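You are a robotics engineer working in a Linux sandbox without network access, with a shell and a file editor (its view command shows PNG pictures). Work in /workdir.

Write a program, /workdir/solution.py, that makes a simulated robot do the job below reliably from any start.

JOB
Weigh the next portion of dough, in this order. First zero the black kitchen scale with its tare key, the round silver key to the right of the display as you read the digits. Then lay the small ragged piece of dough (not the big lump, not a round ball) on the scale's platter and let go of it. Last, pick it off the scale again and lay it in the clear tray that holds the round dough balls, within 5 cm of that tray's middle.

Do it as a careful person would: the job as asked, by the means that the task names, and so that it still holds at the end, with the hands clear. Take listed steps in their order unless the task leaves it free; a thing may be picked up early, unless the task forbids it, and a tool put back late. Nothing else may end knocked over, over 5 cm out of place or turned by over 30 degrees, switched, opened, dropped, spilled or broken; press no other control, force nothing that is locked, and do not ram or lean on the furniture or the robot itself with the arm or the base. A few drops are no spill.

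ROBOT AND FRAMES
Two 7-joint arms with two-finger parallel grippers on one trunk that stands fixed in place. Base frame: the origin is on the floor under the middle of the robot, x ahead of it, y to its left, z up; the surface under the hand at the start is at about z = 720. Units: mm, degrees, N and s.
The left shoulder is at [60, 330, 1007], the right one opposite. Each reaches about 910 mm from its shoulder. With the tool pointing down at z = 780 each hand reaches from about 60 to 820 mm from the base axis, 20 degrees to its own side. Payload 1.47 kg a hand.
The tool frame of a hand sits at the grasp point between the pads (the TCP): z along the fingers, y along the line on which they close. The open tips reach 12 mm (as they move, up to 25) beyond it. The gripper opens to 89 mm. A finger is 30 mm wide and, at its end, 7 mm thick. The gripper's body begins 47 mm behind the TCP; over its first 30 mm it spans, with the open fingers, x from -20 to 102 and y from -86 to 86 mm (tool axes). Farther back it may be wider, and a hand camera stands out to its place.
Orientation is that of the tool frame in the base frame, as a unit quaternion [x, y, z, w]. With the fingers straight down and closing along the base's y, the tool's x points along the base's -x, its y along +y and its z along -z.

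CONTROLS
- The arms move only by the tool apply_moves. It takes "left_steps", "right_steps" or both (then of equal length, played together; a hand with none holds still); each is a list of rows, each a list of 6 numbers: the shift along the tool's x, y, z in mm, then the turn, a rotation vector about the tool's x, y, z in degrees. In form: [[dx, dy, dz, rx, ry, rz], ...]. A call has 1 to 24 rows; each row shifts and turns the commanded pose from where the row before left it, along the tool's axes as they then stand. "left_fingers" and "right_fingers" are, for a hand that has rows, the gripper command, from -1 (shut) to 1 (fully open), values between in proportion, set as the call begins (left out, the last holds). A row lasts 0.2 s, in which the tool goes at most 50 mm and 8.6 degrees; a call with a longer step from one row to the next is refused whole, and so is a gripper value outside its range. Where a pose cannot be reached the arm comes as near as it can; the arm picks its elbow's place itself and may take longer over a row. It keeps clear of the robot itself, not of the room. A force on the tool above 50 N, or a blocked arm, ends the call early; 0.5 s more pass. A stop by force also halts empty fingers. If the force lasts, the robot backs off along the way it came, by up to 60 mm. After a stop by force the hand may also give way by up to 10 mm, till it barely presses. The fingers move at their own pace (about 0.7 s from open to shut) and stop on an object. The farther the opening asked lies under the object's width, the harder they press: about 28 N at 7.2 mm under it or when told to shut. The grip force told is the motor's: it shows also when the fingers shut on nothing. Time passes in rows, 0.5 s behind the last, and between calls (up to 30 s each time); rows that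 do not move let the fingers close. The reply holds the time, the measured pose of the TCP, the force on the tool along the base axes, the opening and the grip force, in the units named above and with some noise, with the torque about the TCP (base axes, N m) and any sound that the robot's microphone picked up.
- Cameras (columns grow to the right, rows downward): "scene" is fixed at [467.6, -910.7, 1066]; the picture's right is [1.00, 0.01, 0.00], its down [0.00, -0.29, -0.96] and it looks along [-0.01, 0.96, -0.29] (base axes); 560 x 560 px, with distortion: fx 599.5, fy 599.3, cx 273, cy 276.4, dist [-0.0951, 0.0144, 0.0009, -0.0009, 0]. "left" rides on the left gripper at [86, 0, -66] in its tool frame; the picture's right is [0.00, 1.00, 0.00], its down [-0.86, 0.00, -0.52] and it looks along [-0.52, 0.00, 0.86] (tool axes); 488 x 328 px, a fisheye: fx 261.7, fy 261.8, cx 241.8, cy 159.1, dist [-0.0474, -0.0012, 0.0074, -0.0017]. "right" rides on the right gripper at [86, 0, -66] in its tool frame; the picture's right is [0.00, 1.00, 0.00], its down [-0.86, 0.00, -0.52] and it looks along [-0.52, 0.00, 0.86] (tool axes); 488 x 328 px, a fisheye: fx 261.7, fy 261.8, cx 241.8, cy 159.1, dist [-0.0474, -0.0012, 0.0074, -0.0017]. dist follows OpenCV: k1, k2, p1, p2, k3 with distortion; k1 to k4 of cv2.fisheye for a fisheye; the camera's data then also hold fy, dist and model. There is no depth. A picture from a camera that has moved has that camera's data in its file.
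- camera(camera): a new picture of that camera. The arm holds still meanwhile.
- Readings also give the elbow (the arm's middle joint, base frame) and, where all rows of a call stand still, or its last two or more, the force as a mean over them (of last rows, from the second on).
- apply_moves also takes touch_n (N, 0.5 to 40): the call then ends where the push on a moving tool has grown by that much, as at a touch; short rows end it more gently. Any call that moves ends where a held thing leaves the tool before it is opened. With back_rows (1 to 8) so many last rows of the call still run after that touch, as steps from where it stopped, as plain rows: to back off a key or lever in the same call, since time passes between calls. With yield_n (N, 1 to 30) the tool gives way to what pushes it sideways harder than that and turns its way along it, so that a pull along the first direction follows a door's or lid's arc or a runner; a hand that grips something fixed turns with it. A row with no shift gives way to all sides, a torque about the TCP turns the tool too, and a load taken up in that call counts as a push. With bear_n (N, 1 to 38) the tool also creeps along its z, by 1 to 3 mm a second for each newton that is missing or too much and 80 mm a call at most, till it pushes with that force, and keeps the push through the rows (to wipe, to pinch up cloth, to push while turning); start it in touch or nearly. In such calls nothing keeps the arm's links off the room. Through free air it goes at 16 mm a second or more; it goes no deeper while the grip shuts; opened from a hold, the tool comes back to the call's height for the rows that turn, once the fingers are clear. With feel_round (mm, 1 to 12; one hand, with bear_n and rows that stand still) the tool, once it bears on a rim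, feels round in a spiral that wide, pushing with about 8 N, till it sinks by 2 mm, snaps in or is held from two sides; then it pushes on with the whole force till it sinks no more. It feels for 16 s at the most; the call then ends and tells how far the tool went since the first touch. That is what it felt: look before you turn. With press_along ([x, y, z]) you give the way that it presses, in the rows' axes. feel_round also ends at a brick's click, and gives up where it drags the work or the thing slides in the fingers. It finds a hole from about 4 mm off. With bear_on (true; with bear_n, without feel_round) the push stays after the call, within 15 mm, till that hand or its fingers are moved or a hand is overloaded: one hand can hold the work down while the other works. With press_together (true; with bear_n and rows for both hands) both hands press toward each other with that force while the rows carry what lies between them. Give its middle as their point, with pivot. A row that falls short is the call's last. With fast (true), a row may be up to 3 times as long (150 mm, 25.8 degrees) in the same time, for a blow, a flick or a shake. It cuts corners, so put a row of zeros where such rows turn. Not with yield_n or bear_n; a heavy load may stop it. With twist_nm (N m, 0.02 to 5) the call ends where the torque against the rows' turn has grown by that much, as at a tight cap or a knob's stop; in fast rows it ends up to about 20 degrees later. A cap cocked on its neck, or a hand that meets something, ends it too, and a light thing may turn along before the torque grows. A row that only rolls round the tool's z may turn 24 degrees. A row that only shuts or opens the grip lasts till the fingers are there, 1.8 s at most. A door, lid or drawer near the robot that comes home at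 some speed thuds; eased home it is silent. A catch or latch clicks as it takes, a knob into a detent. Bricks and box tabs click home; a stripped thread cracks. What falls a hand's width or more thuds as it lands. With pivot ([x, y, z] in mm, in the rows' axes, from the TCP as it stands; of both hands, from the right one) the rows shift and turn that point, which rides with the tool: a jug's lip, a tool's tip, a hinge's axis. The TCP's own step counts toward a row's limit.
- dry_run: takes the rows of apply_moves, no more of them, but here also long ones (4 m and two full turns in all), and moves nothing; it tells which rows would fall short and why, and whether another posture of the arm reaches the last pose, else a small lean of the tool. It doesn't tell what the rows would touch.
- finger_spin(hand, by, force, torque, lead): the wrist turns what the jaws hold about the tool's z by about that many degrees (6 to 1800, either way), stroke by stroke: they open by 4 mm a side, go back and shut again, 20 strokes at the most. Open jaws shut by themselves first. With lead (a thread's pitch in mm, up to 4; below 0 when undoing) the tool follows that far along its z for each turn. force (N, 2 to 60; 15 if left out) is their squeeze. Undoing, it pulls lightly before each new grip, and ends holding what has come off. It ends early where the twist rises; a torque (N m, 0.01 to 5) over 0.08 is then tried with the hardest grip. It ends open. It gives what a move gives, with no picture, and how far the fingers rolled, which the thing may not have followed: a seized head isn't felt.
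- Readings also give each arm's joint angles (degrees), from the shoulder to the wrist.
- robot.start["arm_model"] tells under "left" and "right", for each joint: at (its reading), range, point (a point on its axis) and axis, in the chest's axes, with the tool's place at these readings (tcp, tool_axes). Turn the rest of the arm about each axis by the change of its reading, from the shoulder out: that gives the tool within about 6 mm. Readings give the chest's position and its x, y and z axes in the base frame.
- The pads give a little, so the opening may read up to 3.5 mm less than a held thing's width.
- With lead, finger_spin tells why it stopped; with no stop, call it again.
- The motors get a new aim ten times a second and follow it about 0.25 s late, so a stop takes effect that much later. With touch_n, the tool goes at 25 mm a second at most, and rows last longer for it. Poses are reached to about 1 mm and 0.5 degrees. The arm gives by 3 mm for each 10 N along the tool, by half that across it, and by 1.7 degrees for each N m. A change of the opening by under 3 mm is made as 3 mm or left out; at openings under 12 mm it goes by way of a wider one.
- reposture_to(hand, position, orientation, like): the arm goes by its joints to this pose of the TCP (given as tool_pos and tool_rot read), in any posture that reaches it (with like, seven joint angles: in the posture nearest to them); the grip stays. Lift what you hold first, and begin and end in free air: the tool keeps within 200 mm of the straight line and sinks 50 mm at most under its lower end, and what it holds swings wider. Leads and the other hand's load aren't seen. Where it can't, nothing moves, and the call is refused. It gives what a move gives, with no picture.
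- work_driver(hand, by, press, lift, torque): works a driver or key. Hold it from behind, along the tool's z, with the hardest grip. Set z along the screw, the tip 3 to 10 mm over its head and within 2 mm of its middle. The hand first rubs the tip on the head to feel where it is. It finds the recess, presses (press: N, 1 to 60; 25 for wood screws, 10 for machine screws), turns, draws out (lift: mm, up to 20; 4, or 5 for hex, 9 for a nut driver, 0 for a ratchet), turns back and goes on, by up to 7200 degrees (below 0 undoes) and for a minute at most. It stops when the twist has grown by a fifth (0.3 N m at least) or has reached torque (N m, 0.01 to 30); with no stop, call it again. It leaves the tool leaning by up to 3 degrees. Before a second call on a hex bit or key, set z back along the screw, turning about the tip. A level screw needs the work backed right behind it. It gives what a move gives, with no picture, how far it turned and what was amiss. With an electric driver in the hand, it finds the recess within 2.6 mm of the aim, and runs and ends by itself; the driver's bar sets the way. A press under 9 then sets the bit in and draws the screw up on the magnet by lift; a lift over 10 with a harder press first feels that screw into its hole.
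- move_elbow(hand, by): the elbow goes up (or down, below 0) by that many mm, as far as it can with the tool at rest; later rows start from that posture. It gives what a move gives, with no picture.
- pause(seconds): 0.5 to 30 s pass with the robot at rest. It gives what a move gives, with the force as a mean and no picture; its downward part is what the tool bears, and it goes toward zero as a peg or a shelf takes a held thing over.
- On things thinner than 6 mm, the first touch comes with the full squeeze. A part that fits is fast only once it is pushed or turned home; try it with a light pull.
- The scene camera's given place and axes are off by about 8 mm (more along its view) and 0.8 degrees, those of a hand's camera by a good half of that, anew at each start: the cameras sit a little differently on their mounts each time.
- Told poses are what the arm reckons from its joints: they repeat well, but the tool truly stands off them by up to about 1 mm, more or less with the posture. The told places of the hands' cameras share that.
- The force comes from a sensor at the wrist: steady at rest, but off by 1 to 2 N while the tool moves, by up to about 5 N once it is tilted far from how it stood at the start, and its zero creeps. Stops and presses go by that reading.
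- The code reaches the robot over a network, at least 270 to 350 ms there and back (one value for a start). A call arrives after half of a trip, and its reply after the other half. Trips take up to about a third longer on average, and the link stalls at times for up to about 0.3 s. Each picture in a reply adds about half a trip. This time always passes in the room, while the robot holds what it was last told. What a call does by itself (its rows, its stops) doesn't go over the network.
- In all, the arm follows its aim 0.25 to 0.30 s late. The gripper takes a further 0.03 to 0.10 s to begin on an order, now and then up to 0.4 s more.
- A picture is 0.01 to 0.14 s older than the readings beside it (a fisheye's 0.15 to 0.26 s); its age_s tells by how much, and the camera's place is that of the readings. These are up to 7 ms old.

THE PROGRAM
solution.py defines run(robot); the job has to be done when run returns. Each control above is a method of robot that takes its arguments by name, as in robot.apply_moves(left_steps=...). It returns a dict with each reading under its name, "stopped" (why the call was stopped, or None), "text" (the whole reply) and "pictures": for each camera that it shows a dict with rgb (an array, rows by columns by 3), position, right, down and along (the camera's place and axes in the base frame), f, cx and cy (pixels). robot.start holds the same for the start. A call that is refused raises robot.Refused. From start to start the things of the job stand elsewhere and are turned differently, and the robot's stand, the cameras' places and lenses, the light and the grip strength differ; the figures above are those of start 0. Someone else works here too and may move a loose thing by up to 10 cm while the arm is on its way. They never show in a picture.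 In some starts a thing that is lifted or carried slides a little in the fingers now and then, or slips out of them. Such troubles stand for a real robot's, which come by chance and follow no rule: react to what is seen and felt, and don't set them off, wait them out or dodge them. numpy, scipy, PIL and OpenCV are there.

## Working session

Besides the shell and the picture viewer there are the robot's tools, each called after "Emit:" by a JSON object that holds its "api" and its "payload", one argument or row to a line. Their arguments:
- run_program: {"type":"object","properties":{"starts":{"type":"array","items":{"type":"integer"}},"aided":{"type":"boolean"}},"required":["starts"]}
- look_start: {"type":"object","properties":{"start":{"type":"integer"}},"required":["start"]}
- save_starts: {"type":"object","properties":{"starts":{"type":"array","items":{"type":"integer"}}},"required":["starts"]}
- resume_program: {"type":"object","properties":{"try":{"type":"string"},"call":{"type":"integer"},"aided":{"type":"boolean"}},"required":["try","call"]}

Start 0 reads:
time_s: 0.0
left_tool_pos: [525.3, 373.5, 926.9]
left_tool_rot: [0.0, 1.0, 0.0, 0.001]
left_contact_force: [0.0, 0.0, 0.0]
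left_torque: [0.0, 0.0, 0.0]
left_opening: 88.8
left_grasp_force: 0.1
left_joint angles: [-40.2, 43.4, 60.7, 83.7, 141.7, -75.2, 23.5]
left_elbow: [258.1, 436.9, 1202.0]
right_tool_pos: [507.8, -130.1, 967.3]
right_tool_rot: [0.0, 1.0, -0.001, -0.001]
right_contact_force: [0.0, 0.0, 0.0]
right_torque: [0.0, 0.0, 0.0]
right_opening: 88.8
right_grasp_force: 0.0
right_joint angles: [7.1, 4.3, 17.4, 112.0, -1.4, 64.0, -154.9]
right_elbow: [129.0, -306.0, 1294.9]
chest position: [0.1, -0.1, 1006.9]
chest axes: [[1.0, 0.0, 0.0], [0.0, 1.0, 0.0], [0.0, 0.0, 1.0]]
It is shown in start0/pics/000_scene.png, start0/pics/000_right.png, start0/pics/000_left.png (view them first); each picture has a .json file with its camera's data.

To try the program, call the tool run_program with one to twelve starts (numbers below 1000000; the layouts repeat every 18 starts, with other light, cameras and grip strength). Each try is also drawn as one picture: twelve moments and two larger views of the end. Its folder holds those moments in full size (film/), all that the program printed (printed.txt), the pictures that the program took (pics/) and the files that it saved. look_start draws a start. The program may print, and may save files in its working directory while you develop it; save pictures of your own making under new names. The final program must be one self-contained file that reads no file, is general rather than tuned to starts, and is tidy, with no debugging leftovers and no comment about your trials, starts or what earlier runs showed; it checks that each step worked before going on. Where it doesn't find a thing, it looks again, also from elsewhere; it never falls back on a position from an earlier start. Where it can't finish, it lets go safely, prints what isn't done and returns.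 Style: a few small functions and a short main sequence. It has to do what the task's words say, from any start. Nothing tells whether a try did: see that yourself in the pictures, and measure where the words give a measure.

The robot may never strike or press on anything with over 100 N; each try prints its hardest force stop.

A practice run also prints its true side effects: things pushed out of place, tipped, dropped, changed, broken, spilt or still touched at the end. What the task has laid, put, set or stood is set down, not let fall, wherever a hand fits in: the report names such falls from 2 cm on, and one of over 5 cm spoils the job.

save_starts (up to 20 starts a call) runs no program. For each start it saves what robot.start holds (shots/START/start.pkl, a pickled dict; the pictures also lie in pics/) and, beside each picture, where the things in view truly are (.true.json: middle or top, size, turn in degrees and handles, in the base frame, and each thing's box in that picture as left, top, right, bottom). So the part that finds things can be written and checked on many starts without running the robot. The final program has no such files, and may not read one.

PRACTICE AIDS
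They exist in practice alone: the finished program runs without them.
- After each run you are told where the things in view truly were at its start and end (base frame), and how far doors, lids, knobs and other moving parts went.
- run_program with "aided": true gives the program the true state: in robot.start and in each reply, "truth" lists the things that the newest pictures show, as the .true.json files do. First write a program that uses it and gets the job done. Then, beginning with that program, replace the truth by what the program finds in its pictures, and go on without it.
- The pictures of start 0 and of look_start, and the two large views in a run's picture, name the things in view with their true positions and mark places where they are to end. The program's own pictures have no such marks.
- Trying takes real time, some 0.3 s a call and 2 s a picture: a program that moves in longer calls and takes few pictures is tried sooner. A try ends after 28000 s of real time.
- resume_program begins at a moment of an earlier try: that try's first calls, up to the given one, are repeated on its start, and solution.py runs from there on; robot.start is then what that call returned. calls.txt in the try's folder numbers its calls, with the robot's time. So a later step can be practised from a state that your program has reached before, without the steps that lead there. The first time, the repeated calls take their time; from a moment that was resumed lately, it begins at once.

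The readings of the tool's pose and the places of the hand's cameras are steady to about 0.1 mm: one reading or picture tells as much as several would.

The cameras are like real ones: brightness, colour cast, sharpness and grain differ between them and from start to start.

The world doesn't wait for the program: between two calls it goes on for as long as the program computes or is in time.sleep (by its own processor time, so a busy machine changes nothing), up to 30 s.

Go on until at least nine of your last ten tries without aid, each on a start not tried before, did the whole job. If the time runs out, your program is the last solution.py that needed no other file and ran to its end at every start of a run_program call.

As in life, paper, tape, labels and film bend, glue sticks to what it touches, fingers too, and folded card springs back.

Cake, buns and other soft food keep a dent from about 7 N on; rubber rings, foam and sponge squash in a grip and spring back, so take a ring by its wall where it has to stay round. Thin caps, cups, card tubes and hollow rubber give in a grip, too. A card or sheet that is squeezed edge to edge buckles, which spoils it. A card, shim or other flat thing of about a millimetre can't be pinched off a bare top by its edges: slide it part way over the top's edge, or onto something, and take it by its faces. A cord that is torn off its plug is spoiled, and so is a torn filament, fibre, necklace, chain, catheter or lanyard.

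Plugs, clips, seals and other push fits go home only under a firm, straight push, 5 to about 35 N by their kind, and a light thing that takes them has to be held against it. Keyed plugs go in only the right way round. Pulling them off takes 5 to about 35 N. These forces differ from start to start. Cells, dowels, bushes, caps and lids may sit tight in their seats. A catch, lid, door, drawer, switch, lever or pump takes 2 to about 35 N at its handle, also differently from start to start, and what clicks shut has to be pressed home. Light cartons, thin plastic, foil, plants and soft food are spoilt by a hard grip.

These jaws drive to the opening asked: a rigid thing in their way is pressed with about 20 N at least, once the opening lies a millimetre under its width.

```bash
cd /workdir; ls -laR . | head -50; cat start0/pics/*.json; nproc; python3 -c "import cv2, scipy, numpy; print(cv2.__version__, scipy.__version__, numpy.__version__)"; pip list 2>/dev/null
```

```text
.:
total 16
drwxr-xr-x  4 agent agent 4096 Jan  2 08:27 .
drwxr-xr-x 22 root  root  4096 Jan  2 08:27 ..
drwxr-xr-x  2 agent agent 4096 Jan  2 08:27 pics
drwxr-xr-x  3 agent agent 4096 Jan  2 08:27 start0

./pics:
total 8
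drwxr-xr-x 2 agent agent 4096 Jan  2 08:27 .
drwxr-xr-x 4 agent agent 4096 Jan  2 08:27 ..

./start0:
total 12
drwxr-xr-x 3 agent agent 4096 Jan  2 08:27 .
drwxr-xr-x 4 agent agent 4096 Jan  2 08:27 ..
drwxr-xr-x 2 agent agent 4096 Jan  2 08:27 pics

./start0/pics:
total 944
drwxr-xr-x 2 agent agent   4096 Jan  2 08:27 .
drwxr-xr-x 3 agent agent   4096 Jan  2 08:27 ..
-rw-r--r-- 1 agent agent    269 Jan  1  1970 000_left.json
-rw-r--r-- 1 agent agent 229667 Jan  1  1970 000_left.png
-rw-r--r-- 1 agent agent    274 Jan  1  1970 000_right.json
-rw-r--r-- 1 agent agent 266751 Jan  1  1970 000_right.png
-rw-r--r-- 1 agent agent    271 Jan  1  1970 000_scene.json
-rw-r--r-- 1 agent agent 439701 Jan  1  1970 000_scene.png
{"position": [439.2, 372.6, 991.4], "right": [-0.0004, 1.0, 0.0002], "down": [0.8555, 0.0002, 0.5179], "along": [0.5179, 0.0004, -0.8555], "f": 261.7, "cx": 241.8, "cy": 159.1, "fy": 261.8, "dist": [-0.0474, -0.0012, 0.0074, -0.0017], "model": "fisheye", "age_s": 0.21}{"position": [421.4, -129.6, 1033.4], "right": [-0.0001, 1.0, -0.0009], "down": [0.8569, 0.0005, 0.5155], "along": [0.5155, -0.0007, -0.8569], "f": 261.7, "cx": 241.8, "cy": 159.1, "fy": 261.8, "dist": [-0.0474, -0.0012, 0.0074, -0.0017], "model": "fisheye", "age_s": 0.181}{"position": [467.6, -910.7, 1066.0], "right": [1.0, 0.0095, 0.0], "down": [0.0028, -0.2926, -0.9562], "along": [-0.0091, 0.9562, -0.2926], "f": 599.5, "cx": 273.0, "cy": 276.4, "fy": 599.3, "dist": [-0.0951, 0.0144, 0.0009, -0.0009, 0], "model": "radial", "age_s": 0.07}2
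4.12.0 1.16.1 2.3.5
```

View /workdir/start0/pics/000_scene.png

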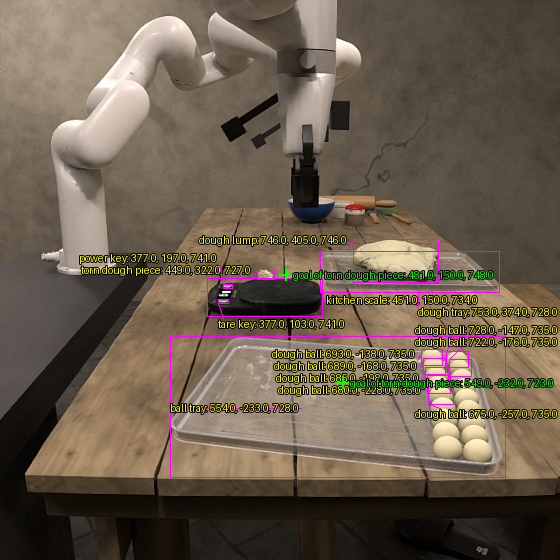

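View /workdir/start0/pics/000_right.png

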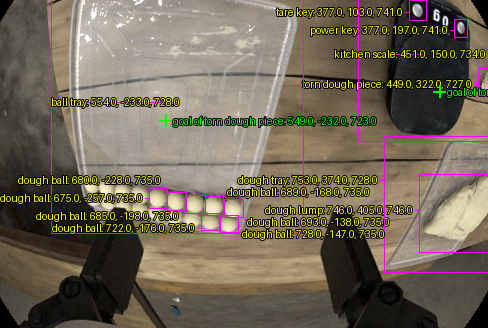

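View /workdir/start0/pics/000_left.png

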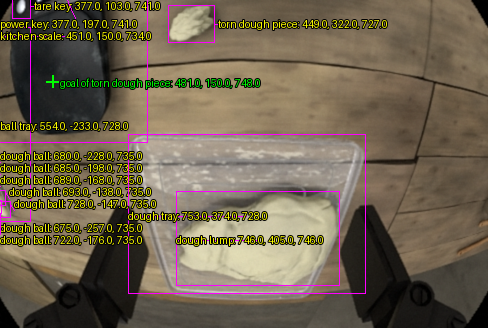

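Emit:
{"api": "save_starts", "payload": {
  "starts": [0,1,2,3,4,5,6,7,8,9,10,11,12,13,14,15,16,17]
}}

```text
shots/0: start.pkl, pics/000_scene.true.json, pics/000_right.true.json, pics/000_left.true.json
shots/1: start.pkl, pics/000_scene.true.json, pics/000_right.true.json, pics/000_left.true.json
shots/2: start.pkl, pics/000_scene.true.json, pics/000_right.true.json, pics/000_left.true.json
shots/3: start.pkl, pics/000_scene.true.json, pics/000_right.true.json, pics/000_left.true.json
shots/4: start.pkl, pics/000_scene.true.json, pics/000_right.true.json, pics/000_left.true.json
shots/5: start.pkl, pics/000_scene.true.json, pics/000_right.true.json, pics/000_left.true.json
shots/6: start.pkl, pics/000_scene.true.json, pics/000_right.true.json, pics/000_left.true.json
shots/7: start.pkl, pics/000_scene.true.json, pics/000_right.true.json, pics/000_left.true.json
shots/8: start.pkl, pics/000_scene.true.json, pics/000_right.true.json, pics/000_left.true.json
shots/9: start.pkl, pics/000_scene.true.json, pics/000_right.true.json, pics/000_left.true.json
shots/10: start.pkl, pics/000_scene.true.json, pics/000_right.true.json, pics/000_left.true.json
shots/11: start.pkl, pics/000_scene.true.json, pics/000_right.true.json, pics/000_left.true.json
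shots/12: start.pkl, pics/000_scene.true.json, pics/000_right.true.json, pics/000_left.true.json
shots/13: start.pkl, pics/000_scene.true.json, pics/000_right.true.json, pics/000_left.true.json
shots/14: start.pkl, pics/000_scene.true.json, pics/000_right.true.json, pics/000_left.true.json
shots/15: start.pkl, pics/000_scene.true.json, pics/000_right.true.json, pics/000_left.true.json
shots/16: start.pkl, pics/000_scene.true.json, pics/000_right.true.json, pics/000_left.true.json
shots/17: start.pkl, pics/000_scene.true.json, pics/000_right.true.json, pics/000_left.true.json
```

```bash
cd /workdir; ls shots/0 shots/0/pics; cat shots/0/pics/000_scene.true.json; echo; python3 -c "
import pickle
d=pickle.load(open('shots/0/start.pkl','rb'))
for k,v in d.items():
    if k=='pictures':
        for c,p in v.items(): print(c,{a:(b if a!='rgb' else b.shape) for a,b in p.items()})
    else: print(k,repr(v))
"
python3 -c "
import cv2, numpy as np
for n,rng in enumerate([range(0,9),range(9,18)]):
    ims=[cv2.imread(f'shots/{i}/pics/000_scene.png') for i in rng]
    cv2.imwrite(f'/tmp/sc{n}.png',np.vstack([np.hstack(ims[k*3:k*3+3]) for k in range(3)]))
"
```

```text
shots/0:
pics
start.pkl

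shots/0/pics:
000_left.json
000_left.png
000_left.true.json
000_right.json
000_right.png
000_right.true.json
000_scene.json
000_scene.png
000_scene.true.json
{"time_s": 0.0, "things": [{"name": "tare key", "centre": [377.0, 103.0, 741.0], "handles": [[377.0, 103.0, 742.0]], "moves": "slides", "axis": [0.0, 0.0, -1.0], "now": -0.0, "shut_open": [0.0, 2.0], "box": [218, 299, 228, 303]}, {"name": "torn dough piece", "centre": [449.0, 322.0, 727.0], "corners": [[432.0, 336.0, 728.0], [449.0, 304.0, 726.0], [463.0, 302.0, 726.0], [446.0, 343.0, 726.0]], "top_z": 738.0, "box": [257, 269, 274, 279]}, {"name": "scale platter", "top": [481.0, 150.0, 748.0], "size": [132.0, 124.0], "yaw": -90.0}, {"name": "free part of the ball tray", "top": [520.0, -226.0, 723.0], "size": [256.0, 260.0], "yaw": 79.0}, {"name": "ball tray", "centre": [554.0, -233.0, 728.0], "size": [288.0, 361.0, 16.0], "yaw": 79.0, "tilt": 0, "foot_top_z": [720.0, 736.0], "box": [170, 336, 505, 477]}, {"name": "dough lump", "centre": [746.0, 405.0, 746.0], "corners": [[676.0, 342.0, 738.0], [777.0, 278.0, 748.0], [858.0, 459.0, 738.0], [685.0, 504.0, 737.0]], "top_z": 785.0, "box": [353, 239, 438, 282]}, {"name": "power key", "centre": [377.0, 197.0, 741.0], "handles": [[377.0, 197.0, 742.0]], "moves": "slides", "axis": [0.0, 0.0, -1.0], "now": -0.0, "shut_open": [0.0, 2.0], "box": [223, 284, 232, 288]}, {"name": "dough ball", "centre": [689.0, -168.0, 735.0], "corners": [[675.0, -168.0, 732.0], [689.0, -182.0, 732.0], [703.0, -169.0, 732.0], [689.0, -154.0, 732.0]], "top_z": 748.0, "box": [423, 358, 445, 374]}, {"name": "dough ball", "centre": [693.0, -138.0, 735.0], "corners": [[679.0, -138.0, 732.0], [694.0, -152.0, 732.0], [708.0, -138.0, 732.0], [693.0, -124.0, 732.0]], "top_z": 748.0, "box": [421, 349, 442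, 365]}, {"name": "dough ball", "centre": [685.0, -198.0, 735.0], "corners": [[673.0, -189.0, 732.0], [677.0, -209.0, 732.0], [697.0, -206.0, 731.0], [693.0, -186.0, 731.0]], "top_z": 747.0, "box": [425, 367, 448, 383]}, {"name": "kitchen scale", "centre": [451.0, 150.0, 734.0], "size": [160.0, 212.0, 28.0], "yaw": -90.0, "tilt": 0, "foot_top_z": [720.0, 748.0], "box": [207, 278, 322, 316]}, {"name": "dough tray", "centre": [753.0, 374.0, 728.0], "size": [288.0, 361.0, 16.0], "yaw": 88.0, "tilt": 0, "foot_top_z": [720.0, 736.0], "box": [320, 251, 499, 292]}, {"name": "dough ball", "centre": [680.0, -228.0, 735.0], "corners": [[669.0, -219.0, 732.0], [672.0, -239.0, 731.0], [692.0, -235.0, 732.0], [688.0, -215.0, 732.0]], "top_z": 748.0, "box": [427, 375, 450, 393]}, {"name": "dough ball", "centre": [675.0, -257.0, 735.0], "corners": [[662.0, -260.0, 732.0], [679.0, -270.0, 732.0], [689.0, -253.0, 732.0], [672.0, -243.0, 732.0]], "top_z": 748.0, "box": [428, 386, 453, 404]}, {"name": "dough ball", "centre": [722.0, -176.0, 735.0], "corners": [[711.0, -168.0, 732.0], [714.0, -187.0, 732.0], [734.0, -185.0, 732.0], [731.0, -165.0, 732.0]], "top_z": 748.0, "box": [449, 359, 471, 376]}, {"name": "dough ball", "centre": [728.0, -147.0, 735.0], "corners": [[714.0, -142.0, 732.0], [724.0, -160.0, 732.0], [742.0, -151.0, 732.0], [732.0, -133.0, 732.0]], "top_z": 748.0, "box": [446, 351, 468, 367]}]}
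stopped None
text 'time_s: 0.0\nleft_tool_pos: [525.3, 373.5, 926.9]\nleft_tool_rot: [0.0, 1.0, 0.0, 0.001]\nleft_contact_force: [0.0, 0.0, 0.0]\nleft_torque: [0.0, 0.0, 0.0]\nleft_opening: 88.8\nleft_grasp_force: 0.1\nleft_joint angles: [-40.2, 43.4, 60.7, 83.7, 141.7, -75.2, 23.5]\nleft_elbow: [258.1, 436.9, 1202.0]\nright_tool_pos: [507.8, -130.1, 967.3]\nright_tool_rot: [0.0, 1.0, -0.001, -0.001]\nright_contact_force: [0.0, 0.0, 0.0]\nright_torque: [0.0, 0.0, 0.0]\nright_opening: 88.8\nright_grasp_force: 0.0\nright_joint angles: [7.1, 4.3, 17.4, 112.0, -1.4, 64.0, -154.9]\nright_elbow: [129.0, -306.0, 1294.9]\nchest position: [0.1, -0.1, 1006.9]\nchest axes: [[1.0, 0.0, 0.0], [0.0, 1.0, 0.0], [0.0, 0.0, 1.0]]'
time_s 0.0
left_tool_pos [525.3, 373.5, 926.9]
left_tool_rot [0.0, 1.0, 0.0, 0.001]
left_contact_force [0.0, 0.0, 0.0]
left_torque [0.0, 0.0, 0.0]
left_opening 88.8
left_grasp_force 0.1
left_joint angles [-40.2, 43.4, 60.7, 83.7, 141.7, -75.2, 23.5]
left_elbow [258.1, 436.9, 1202.0]
right_tool_pos [507.8, -130.1, 967.3]
right_tool_rot [0.0, 1.0, -0.001, -0.001]
right_contact_force [0.0, 0.0, 0.0]
right_torque [0.0, 0.0, 0.0]
right_opening 88.8
right_grasp_force 0.0
right_joint angles [7.1, 4.3, 17.4, 112.0, -1.4, 64.0, -154.9]
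right_elbow [129.0, -306.0, 1294.9]
chest position [0.1, -0.1, 1006.9]
chest axes [[1.0, 0.0, 0.0], [0.0, 1.0, 0.0], [0.0, 0.0, 1.0]]
scene {'position': array([ 467.6, -910.7, 1066. ]), 'right': array([1.    , 0.0095, 0.    ]), 'down': array([ 0.0028, -0.2926, -0.9562]), 'along': array([-0.0091,  0.9562, -0.2926]), 'f': 599.5, 'cx': 273.0, 'cy': 276.4, 'fy': 599.3, 'dist': array([-0.0951,  0.0144,  0.0009, -0.0009,  0.    ]), 'model': 'radial', 'age_s': 0.07, 'rgb': (560, 560, 3)}
right {'position': array([ 421.4, -129.6, 1033.4]), 'right': array([-1.e-04,  1.e+00, -9.e-04]), 'down': array([8.569e-01, 5.000e-04, 5.155e-01]), 'along': array([ 5.155e-01, -7.000e-04, -8.569e-01]), 'f': 261.7, 'cx': 241.8, 'cy': 159.1, 'fy': 261.8, 'dist': array([-0.0474, -0.0012,  0.0074, -0.0017]), 'model': 'fisheye', 'age_s': 0.181, 'rgb': (328, 488, 3)}
left {'position': array([439.2, 372.6, 991.4]), 'right': array([-4.e-04,  1.e+00,  2.e-04]), 'down': array([8.555e-01, 2.000e-04, 5.179e-01]), 'along': array([ 5.179e-01,  4.000e-04, -8.555e-01]), 'f': 261.7, 'cx': 241.8, 'cy': 159.1, 'fy': 261.8, 'dist': array([-0.0474, -0.0012,  0.0074, -0.0017]), 'model': 'fisheye', 'age_s': 0.21, 'rgb': (328, 488, 3)}
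arm_model {'left': {'at': [-40.23, 43.4, 60.68, 83.68, 141.69, -75.18, 23.47], 'range': [[-175.0, 175.0], [-116.0, 118.0], [-175.0, 175.0], [-3.0, 181.0], [-175.0, 175.0], [-95.0, 178.0], [-175.0, 175.0]], 'point': [[60.0, 330.0, 0.0], [60.0, 330.0, 0.0], [213.7, 460.0, 212.9], [257.5, 437.1, 195.2], [594.7, 343.4, 166.9], [594.7, 343.4, 166.9], [525.2, 373.6, 69.8]], 'axis': [[0.0, 0.0, -1.0], [-0.6459, 0.7634, 0.0], [-0.5245, -0.4438, -0.7266], [0.1674, 0.783, -0.599], [-0.8874, 0.3843, 0.2544], [-0.3976, -0.9176, -0.0006], [-0.0016, 0.0001, 1.0]], 'slides': [False, False, False, False, False, False, False], 'tcp': [525.4, 373.6, -80.0], 'tool_axes': [[-1.0, -0.0007, -0.0016], [-0.0007, 1.0, -0.0001], [0.0016, -0.0001, -1.0]]}, 'right': {'at': [7.11, 4.25, 17.43, 112.04, -1.44, 64.0, -154.89], 'range': [[-175.0, 175.0], [-116.0, 118.0], [-175.0, 175.0], [-3.0, 181.0], [-175.0, 175.0], [-95.0, 178.0], [-175.0, 175.0]], 'point': [[60.0, -330.0, 0.0], [60.0, -330.0, 0.0], [81.6, -327.3, 292.2], [129.2, -305.5, 288.5], [439.4, -162.2, 207.4], [439.4, -162.2, 207.4], [508.0, -130.0, 110.3]], 'axis': [[0.0, 0.0, 1.0], [-0.1237, 0.9923, 0.0], [0.0736, 0.0092, 0.9972], [-0.4145, 0.9098, 0.0222], [0.8131, 0.3812, -0.4399], [-0.4246, 0.9054, -0.0003], [-0.0014, -0.001, -1.0]], 'slides': [False, False, False, False, False, False, False], 'tcp': [507.8, -130.2, -39.5], 'tool_axes': [[-1.0, -0.0002, 0.0014], [-0.0002, 1.0, -0.001], [-0.0014, -0.001, -1.0]]}}
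```

View /tmp/sc0.png

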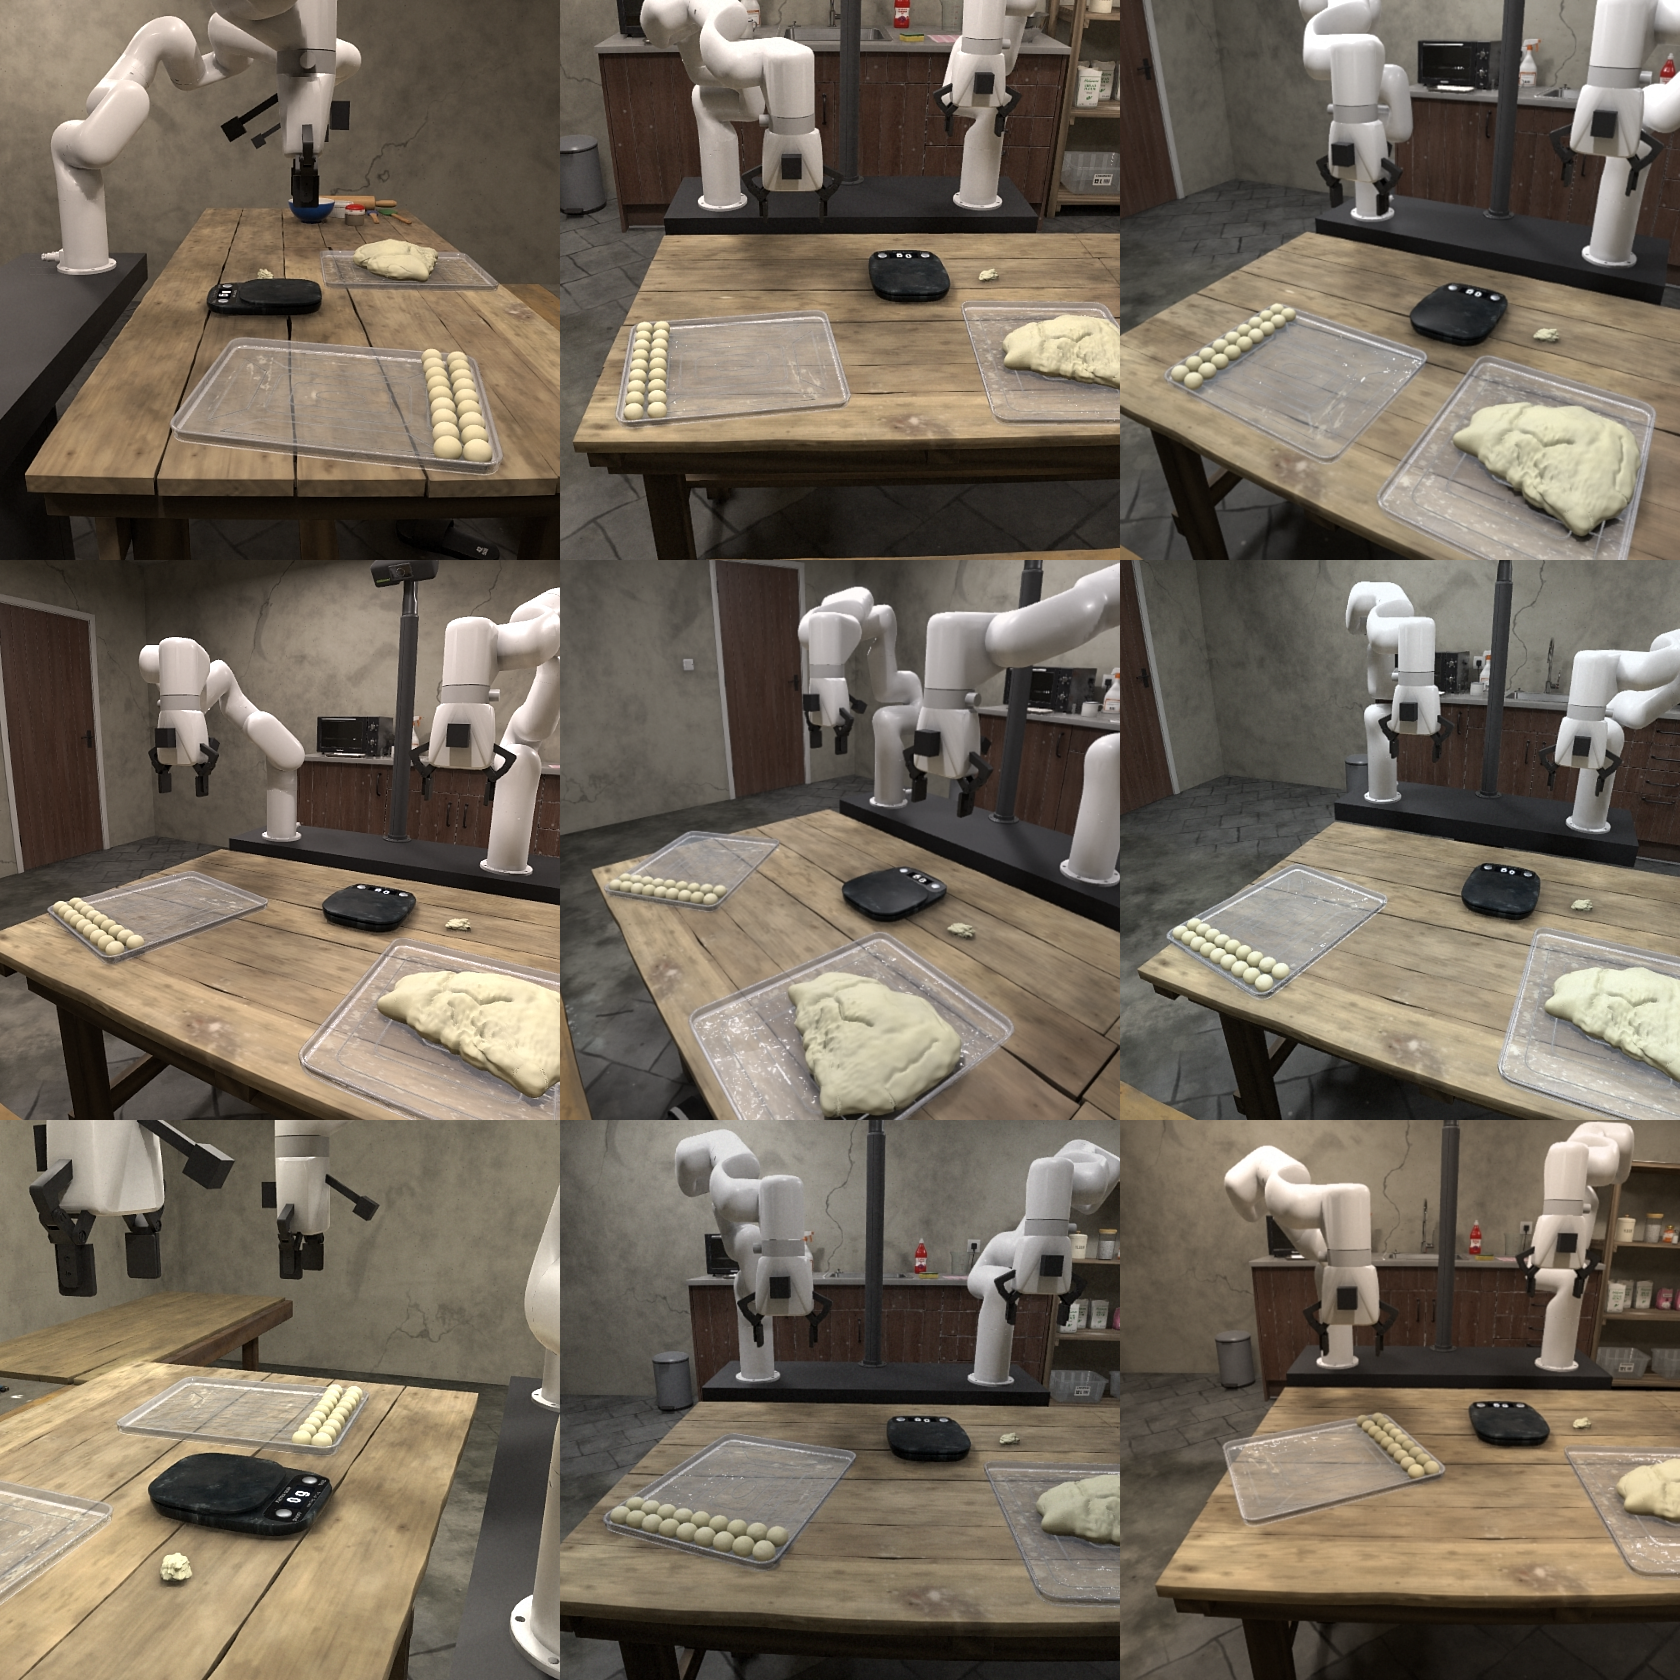

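View /tmp/sc1.png

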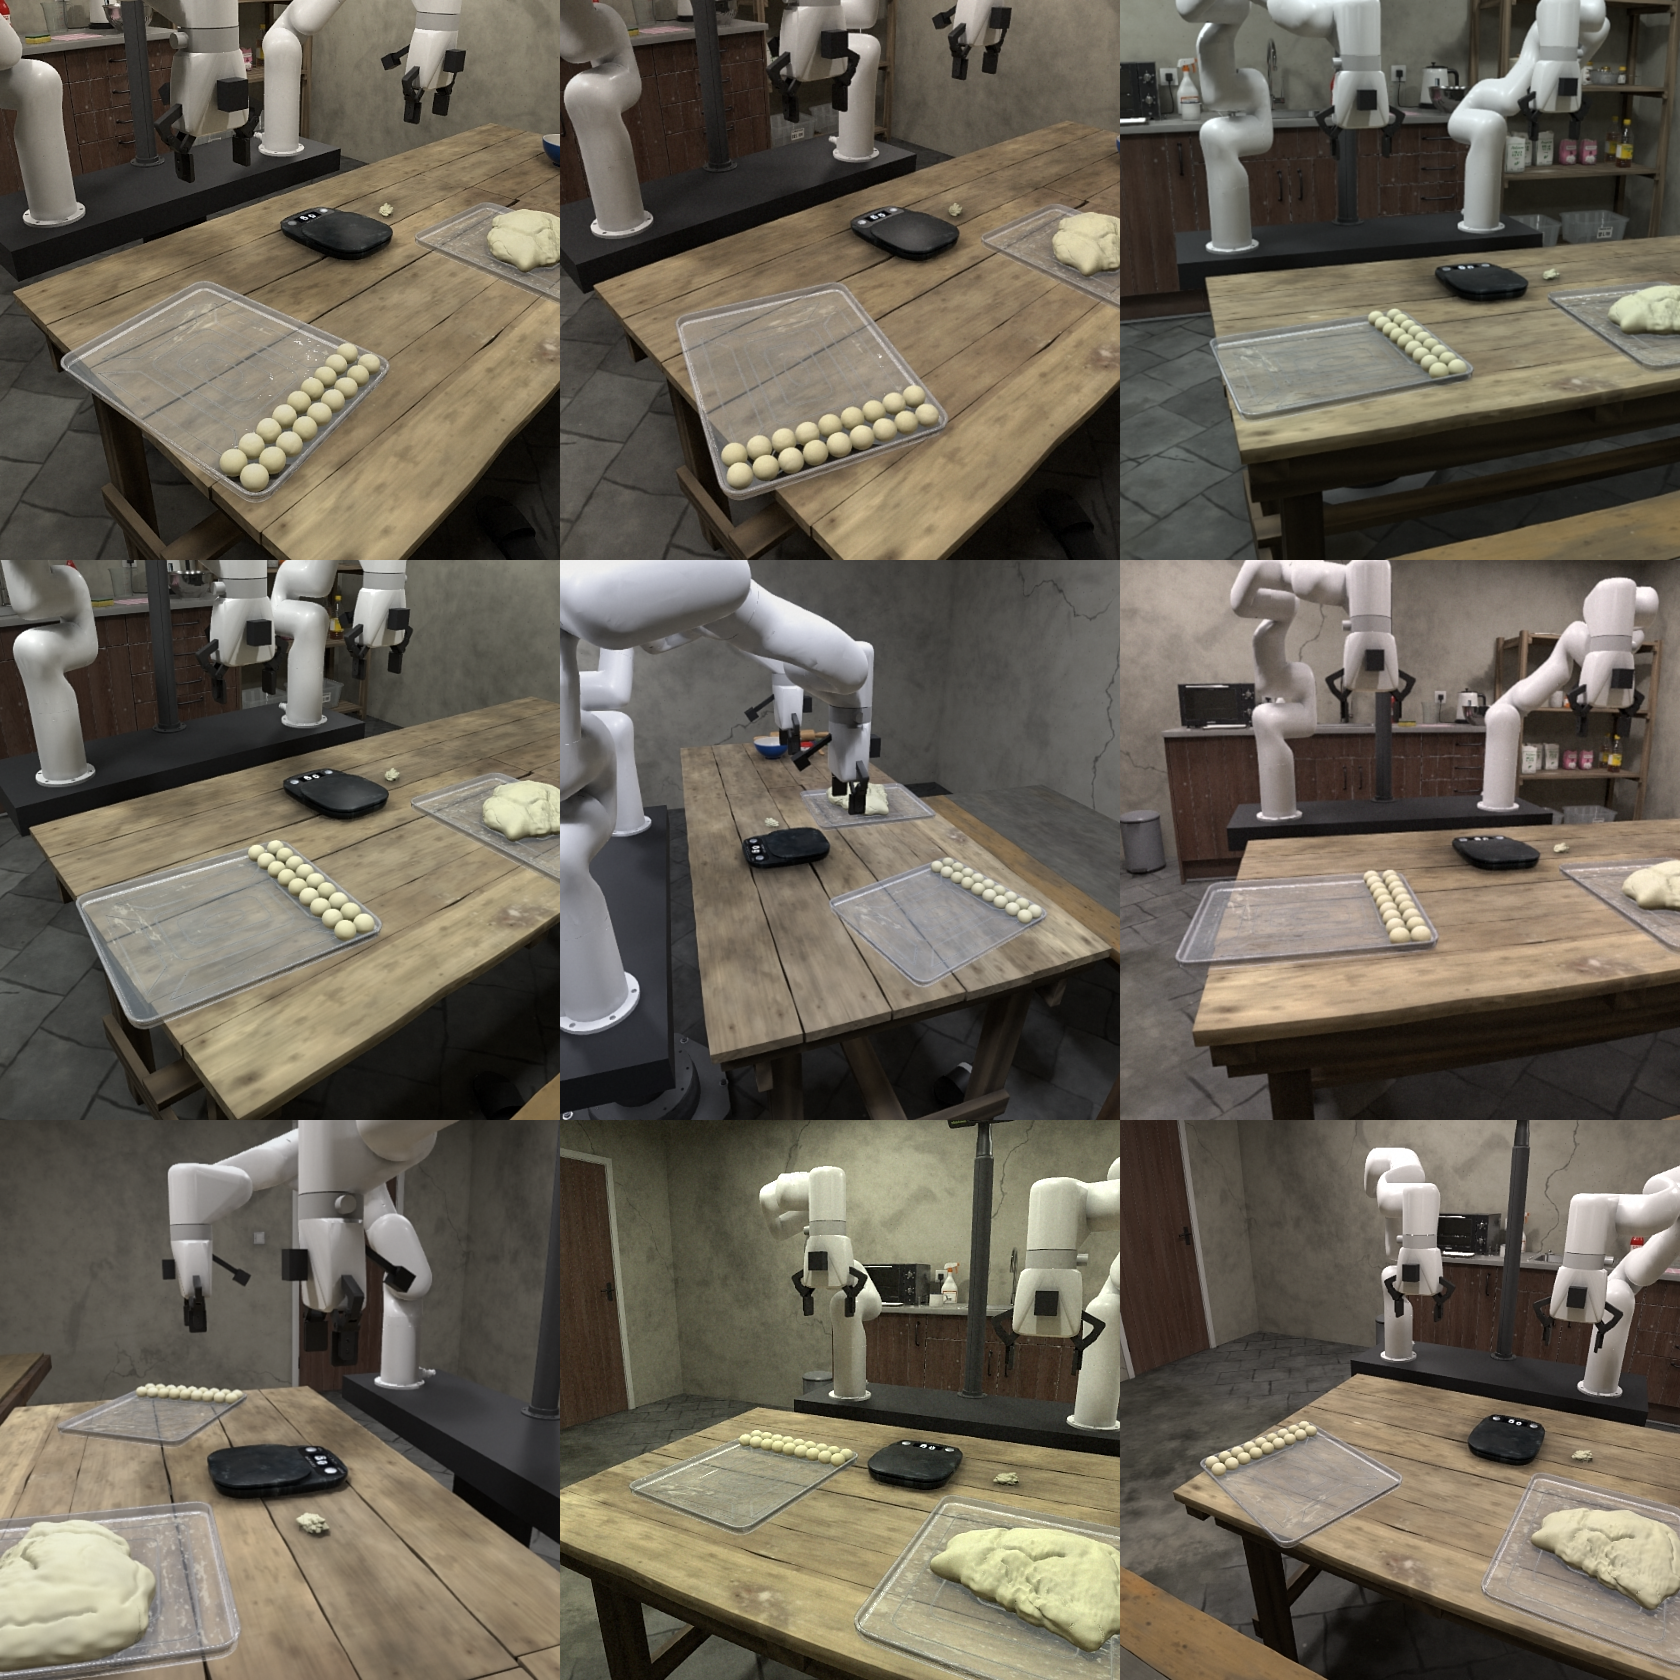

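```bash
cd /workdir; cat > tab.py <<'E'
import json,pickle,sys,glob
for i in map(int,sys.argv[1:]):
    T={}
    for c in ['scene','left','right']:
        for t in json.load(open(f'shots/{i}/pics/000_{c}.true.json'))['things']:
            T.setdefault(t['name'],t)
    d=pickle.load(open(f'shots/{i}/start.pkl','rb'))
    g=lambda n,k: T.get(n,{}).get(k)
    print(i,'scale',g('kitchen scale','centre'),g('kitchen scale','yaw'),g('kitchen scale','size'),'tare',g('tare key','centre'),'piece',g('torn dough piece','centre'),g('torn dough piece','top_z'),'tray',g('ball tray','centre'),g('ball tray','yaw'),g('ball tray','size'))
    print('    L',d['left_tool_pos'],'R',d['right_tool_pos'],'corners',g('torn dough piece','corners'),'dtray',g('dough tray','centre'), set(T)-{'kitchen scale','tare key','torn dough piece','ball tray','dough tray','dough ball','dough lump','power key','scale platter','free part of the ball tray'})
    print('    ',d['left_joint angles'],d['right_joint angles'],d['pictures']['left']['f'],d['pictures']['left']['rgb'].shape)
E
python3 tab.py $(seq 0 17)
python3 -c "
import cv2, numpy as np
for n,rng in enumerate([range(0,8),range(8,16)]):
    ims=[np.hstack([cv2.resize(cv2.imread(f'shots/{i}/pics/000_{c}.png'),(488,328)) for c in ('right','left')]) for i in rng]
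    cv2.imwrite(f'/tmp/h{n}.png',np.vstack([np.hstack(ims[k*2:k*2+2]) for k in range(4)]))
"
```

```text
0 scale [451.0, 150.0, 734.0] -90.0 [160.0, 212.0, 28.0] tare [377.0, 103.0, 741.0] piece [449.0, 322.0, 727.0] 738.0 tray [554.0, -233.0, 728.0] 79.0 [288.0, 361.0, 16.0]
    L [525.3, 373.5, 926.9] R [507.8, -130.1, 967.3] corners [[432.0, 336.0, 728.0], [449.0, 304.0, 726.0], [463.0, 302.0, 726.0], [446.0, 343.0, 726.0]] dtray [753.0, 374.0, 728.0] set()
     [-40.2, 43.4, 60.7, 83.7, 141.7, -75.2, 23.5] [7.1, 4.3, 17.4, 112.0, -1.4, 64.0, -154.9] 261.7 (328, 488, 3)
1 scale [450.0, 100.0, 734.0] -90.0 [160.0, 212.0, 28.0] tare [377.0, 53.0, 741.0] piece [449.0, 272.0, 727.0] 738.0 tray [762.0, -234.0, 728.0] 8.0 [288.0, 361.0, 16.0]
    L [406.6, 220.7, 1031.6] R [617.6, -130.3, 940.2] corners [[432.0, 287.0, 728.0], [449.0, 254.0, 726.0], [463.0, 252.0, 726.0], [446.0, 294.0, 726.0]] dtray None set()
     [37.4, -23.5, -16.7, 128.2, -6.8, 74.5, -156.1] [-14.2, 31.8, 44.4, 87.6, -23.1, 70.1, -146.2] 261.7 (328, 488, 3)
2 scale [450.0, 100.0, 734.0] -90.0 [160.0, 212.0, 28.0] tare [377.0, 53.0, 741.0] piece [449.0, 272.0, 727.0] 738.0 tray [745.0, -76.0, 728.0] -3.0 [288.0, 361.0, 16.0]
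    L [430.9, 315.9, 1020.9] R [528.3, -77.1, 953.2] corners [[432.0, 287.0, 728.0], [449.0, 254.0, 726.0], [463.0, 252.0, 726.0], [446.0, 294.0, 726.0]] dtray None set()
     [70.3, -39.6, -52.4, 126.8, -30.7, 81.4, -149.5] [1.7, 14.2, 29.4, 103.6, -7.7, 64.2, -146.3] 261.7 (328, 488, 3)
3 scale [450.0, 100.0, 734.0] -90.0 [160.0, 212.0, 28.0] tare [377.0, 53.0, 741.0] piece [449.0, 272.0, 727.0] 738.0 tray [675.0, -265.0, 728.0] 75.0 [288.0, 361.0, 16.0]
    L [487.1, 251.9, 974.7] R [612.2, -244.4, 964.8] corners [[432.0, 287.0, 728.0], [449.0, 254.0, 726.0], [463.0, 252.0, 726.0], [446.0, 294.0, 726.0]] dtray None set()
     [79.8, -17.0, -64.0, 122.8, -16.8, 65.8, -156.0] [-48.4, 46.1, 81.6, 92.4, -46.1, 82.2, -142.5] 261.7 (328, 488, 3)
4 scale [450.0, 100.0, 734.0] -90.0 [160.0, 212.0, 28.0] tare [377.0, 53.0, 741.0] piece [449.0, 272.0, 727.0] 738.0 tray [725.0, -291.0, 728.0] 128.0 [288.0, 361.0, 16.0]
    L [483.4, 227.2, 969.5] R [439.2, -143.8, 1002.1] corners [[432.0, 287.0, 728.0], [449.0, 254.0, 726.0], [463.0, 252.0, 726.0], [446.0, 294.0, 726.0]] dtray [753.0, 324.0, 728.0] set()
     [94.2, -25.1, -71.8, 122.4, -25.8, 68.1, -145.7] [83.5, -17.4, -51.7, 121.7, -14.5, 69.9, -141.9] 261.7 (328, 488, 3)
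5 scale [500.0, 150.0, 734.0] -90.0 [160.0, 212.0, 28.0] tare [427.0, 103.0, 741.0] piece [499.0, 322.0, 727.0] 738.0 tray None None None
    L [376.9, 268.7, 948.7] R [456.7, -76.3, 1006.5] corners [[482.0, 337.0, 728.0], [499.0, 304.0, 726.0], [513.0, 302.0, 726.0], [496.0, 344.0, 726.0]] dtray None set()
     [74.8, -49.9, -52.7, 143.6, -38.8, 76.0, -134.3] [27.1, -1.1, 5.5, 111.7, 0.1, 69.5, -147.5] 261.7 (328, 488, 3)
6 scale None None None tare [377.0, 103.0, 741.0] piece [449.0, 322.0, 727.0] 738.0 tray None None None
    L [460.9, 371.1, 1032.0] R [453.8, -92.8, 980.8] corners [[432.0, 336.0, 728.0], [449.0, 304.0, 726.0], [463.0, 302.0, 726.0], [446.0, 343.0, 726.0]] dtray None set()
     [-22.8, -15.0, 15.0, 121.2, 4.1, 73.5, 170.6] [26.6, -2.4, 4.3, 117.4, 0.2, 65.0, -149.1] 261.7 (328, 488, 3)
7 scale [450.0, 100.0, 734.0] -90.0 [160.0, 212.0, 28.0] tare [377.0, 53.0, 741.0] piece [449.0, 272.0, 727.0] 738.0 tray [671.0, -227.0, 728.0] 73.0 [288.0, 361.0, 16.0]
    L [457.1, 295.9, 979.6] R [506.0, -174.0, 941.8] corners [[432.0, 287.0, 728.0], [449.0, 254.0, 726.0], [463.0, 252.0, 726.0], [446.0, 294.0, 726.0]] dtray None set()
     [75.8, -32.4, -60.3, 127.9, -29.4, 71.9, -150.3] [-60.5, 15.9, 84.8, 118.2, -18.1, 61.6, -147.1] 261.7 (328, 488, 3)
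8 scale None None None tare [377.0, 53.0, 741.0] piece [449.0, 272.0, 727.0] 738.0 tray [624.0, -271.0, 728.0] -153.0 [288.0, 361.0, 16.0]
    L [426.7, 179.8, 1018.6] R [567.1, -226.2, 930.9] corners [[432.0, 287.0, 728.0], [449.0, 254.0, 726.0], [463.0, 252.0, 726.0], [446.0, 294.0, 726.0]] dtray None set()
     [38.9, -16.3, -14.8, 124.6, -4.3, 71.2, -153.8] [-54.3, 36.8, 80.0, 107.3, -38.8, 70.3, -141.6] 261.7 (328, 488, 3)
9 scale [500.0, 50.0, 734.0] -90.0 [160.0, 212.0, 28.0] tare [427.0, 3.0, 741.0] piece [499.0, 222.0, 727.0] 738.0 tray [672.0, -373.0, 728.0] 98.0 [288.0, 361.0, 16.0]
    L [575.9, 208.2, 958.3] R [553.2, -280.9, 960.0] corners [[482.0, 237.0, 728.0], [499.0, 204.0, 726.0], [513.0, 202.0, 726.0], [496.0, 244.0, 726.0]] dtray [803.0, 274.0, 728.0] set()
     [129.2, -40.4, -97.1, 101.2, -41.5, 76.8, -138.8] [111.8, -37.7, -89.9, 109.5, -39.4, 74.7, -145.9] 261.7 (328, 488, 3)
10 scale [451.0, 100.0, 734.0] -90.0 [160.0, 212.0, 28.0] tare [377.0, 53.0, 741.0] piece [449.0, 272.0, 727.0] 738.0 tray [637.0, -317.0, 728.0] 71.0 [288.0, 361.0, 16.0]
    L [457.7, 270.5, 1033.4] R [446.8, -120.1, 1019.0] corners [[432.0, 286.0, 728.0], [449.0, 254.0, 726.0], [463.0, 252.0, 726.0], [446.0, 293.0, 726.0]] dtray [753.0, 324.0, 728.0] set()
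     [53.3, -19.5, -38.7, 121.0, -12.6, 75.0, -160.3] [42.3, -7.5, -13.1, 116.3, -1.8, 71.0, -150.1] 261.7 (328, 488, 3)
11 scale [451.0, 150.0, 734.0] -90.0 [160.0, 212.0, 28.0] tare [377.0, 103.0, 741.0] piece [449.0, 322.0, 727.0] 738.0 tray None None None
    L [428.9, 318.6, 1033.3] R [449.9, -106.8, 1014.1] corners [[432.0, 336.0, 728.0], [449.0, 304.0, 726.0], [463.0, 302.0, 726.0], [446.0, 343.0, 726.0]] dtray None set()
     [76.3, -45.4, -53.7, 124.6, -35.1, 87.0, -145.3] [27.3, -5.4, 2.4, 115.1, 0.2, 70.3, -150.4] 261.7 (328, 488, 3)
12 scale [451.0, 100.0, 734.0] -90.0 [160.0, 212.0, 28.0] tare [377.0, 53.0, 741.0] piece [449.0, 272.0, 727.0] 738.0 tray None None None
    L [457.8, 188.3, 973.4] R [449.2, -111.3, 973.7] corners [[432.0, 286.0, 728.0], [449.0, 254.0, 726.0], [463.0, 252.0, 726.0], [446.0, 293.0, 726.0]] dtray None set()
     [83.7, -18.7, -58.6, 125.2, -17.4, 65.8, -146.2] [25.2, -4.5, 4.0, 120.9, 0.4, 63.6, -150.9] 261.7 (328, 488, 3)
13 scale [450.0, 100.0, 734.0] -90.0 [160.0, 212.0, 28.0] tare [377.0, 53.0, 741.0] piece [449.0, 272.0, 727.0] 738.0 tray [686.0, -248.0, 728.0] 106.0 [288.0, 361.0, 16.0]
    L [492.4, 206.7, 965.8] R [525.4, -138.4, 946.2] corners [[432.0, 287.0, 728.0], [449.0, 254.0, 726.0], [463.0, 252.0, 726.0], [446.0, 294.0, 726.0]] dtray None set()
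     [107.3, -34.4, -78.3, 119.0, -35.4, 72.5, -136.5] [-16.3, 9.7, 40.9, 111.3, -7.2, 61.5, -152.3] 261.7 (328, 488, 3)
14 scale [451.0, 150.0, 734.0] -90.0 [160.0, 212.0, 28.0] tare [377.0, 103.0, 741.0] piece [449.0, 322.0, 727.0] 738.0 tray None None None
    L [554.4, 325.0, 1005.6] R [476.4, -129.8, 1029.4] corners [[432.0, 336.0, 728.0], [449.0, 304.0, 726.0], [463.0, 302.0, 726.0], [446.0, 343.0, 726.0]] dtray [753.0, 374.0, 728.0] set()
     [108.0, -46.3, -81.3, 103.0, -45.6, 87.3, -146.6] [22.7, -3.2, 2.9, 110.3, 0.2, 73.0, -154.5] 261.7 (328, 488, 3)
15 scale [500.0, 100.0, 734.0] -90.0 [160.0, 212.0, 28.0] tare [427.0, 53.0, 741.0] piece [499.0, 272.0, 727.0] 738.0 tray [662.0, -291.0, 728.0] -33.0 [288.0, 361.0, 16.0]
    L [472.9, 248.8, 949.0] R [591.8, -149.6, 938.1] corners [[482.0, 287.0, 728.0], [499.0, 254.0, 726.0], [513.0, 252.0, 726.0], [496.0, 294.0, 726.0]] dtray None set()
     [89.2, -27.8, -70.1, 127.4, -28.7, 65.7, -145.8] [-18.9, 25.0, 45.1, 97.0, -19.1, 66.1, -148.7] 261.7 (328, 488, 3)
16 scale [451.0, 0.0, 734.0] -90.0 [160.0, 212.0, 28.0] tare [377.0, -47.0, 741.0] piece [449.0, 172.0, 727.0] 738.0 tray None None None
    L [488.4, 215.3, 953.1] R [410.2, -214.3, 1021.4] corners [[432.0, 187.0, 728.0], [449.0, 154.0, 726.0], [463.0, 152.0, 726.0], [446.0, 194.0, 726.0]] dtray None set()
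     [98.8, -22.3, -76.8, 122.8, -24.1, 64.6, -146.1] [78.5, -34.9, -47.8, 127.7, -25.6, 78.5, -138.3] 261.7 (328, 488, 3)
17 scale [451.0, 150.0, 734.0] -90.0 [160.0, 212.0, 28.0] tare [377.0, 103.0, 741.0] piece [449.0, 322.0, 727.0] 738.0 tray None None None
    L [466.0, 261.6, 988.8] R [454.3, -85.4, 1006.1] corners [[432.0, 336.0, 728.0], [449.0, 304.0, 726.0], [463.0, 302.0, 726.0], [446.0, 343.0, 726.0]] dtray [753.0, 374.0, 728.0] set()
     [85.4, -32.8, -63.8, 124.3, -30.4, 73.9, -145.0] [27.5, -2.2, 4.2, 112.9, 0.3, 69.6, -148.2] 261.7 (328, 488, 3)
```

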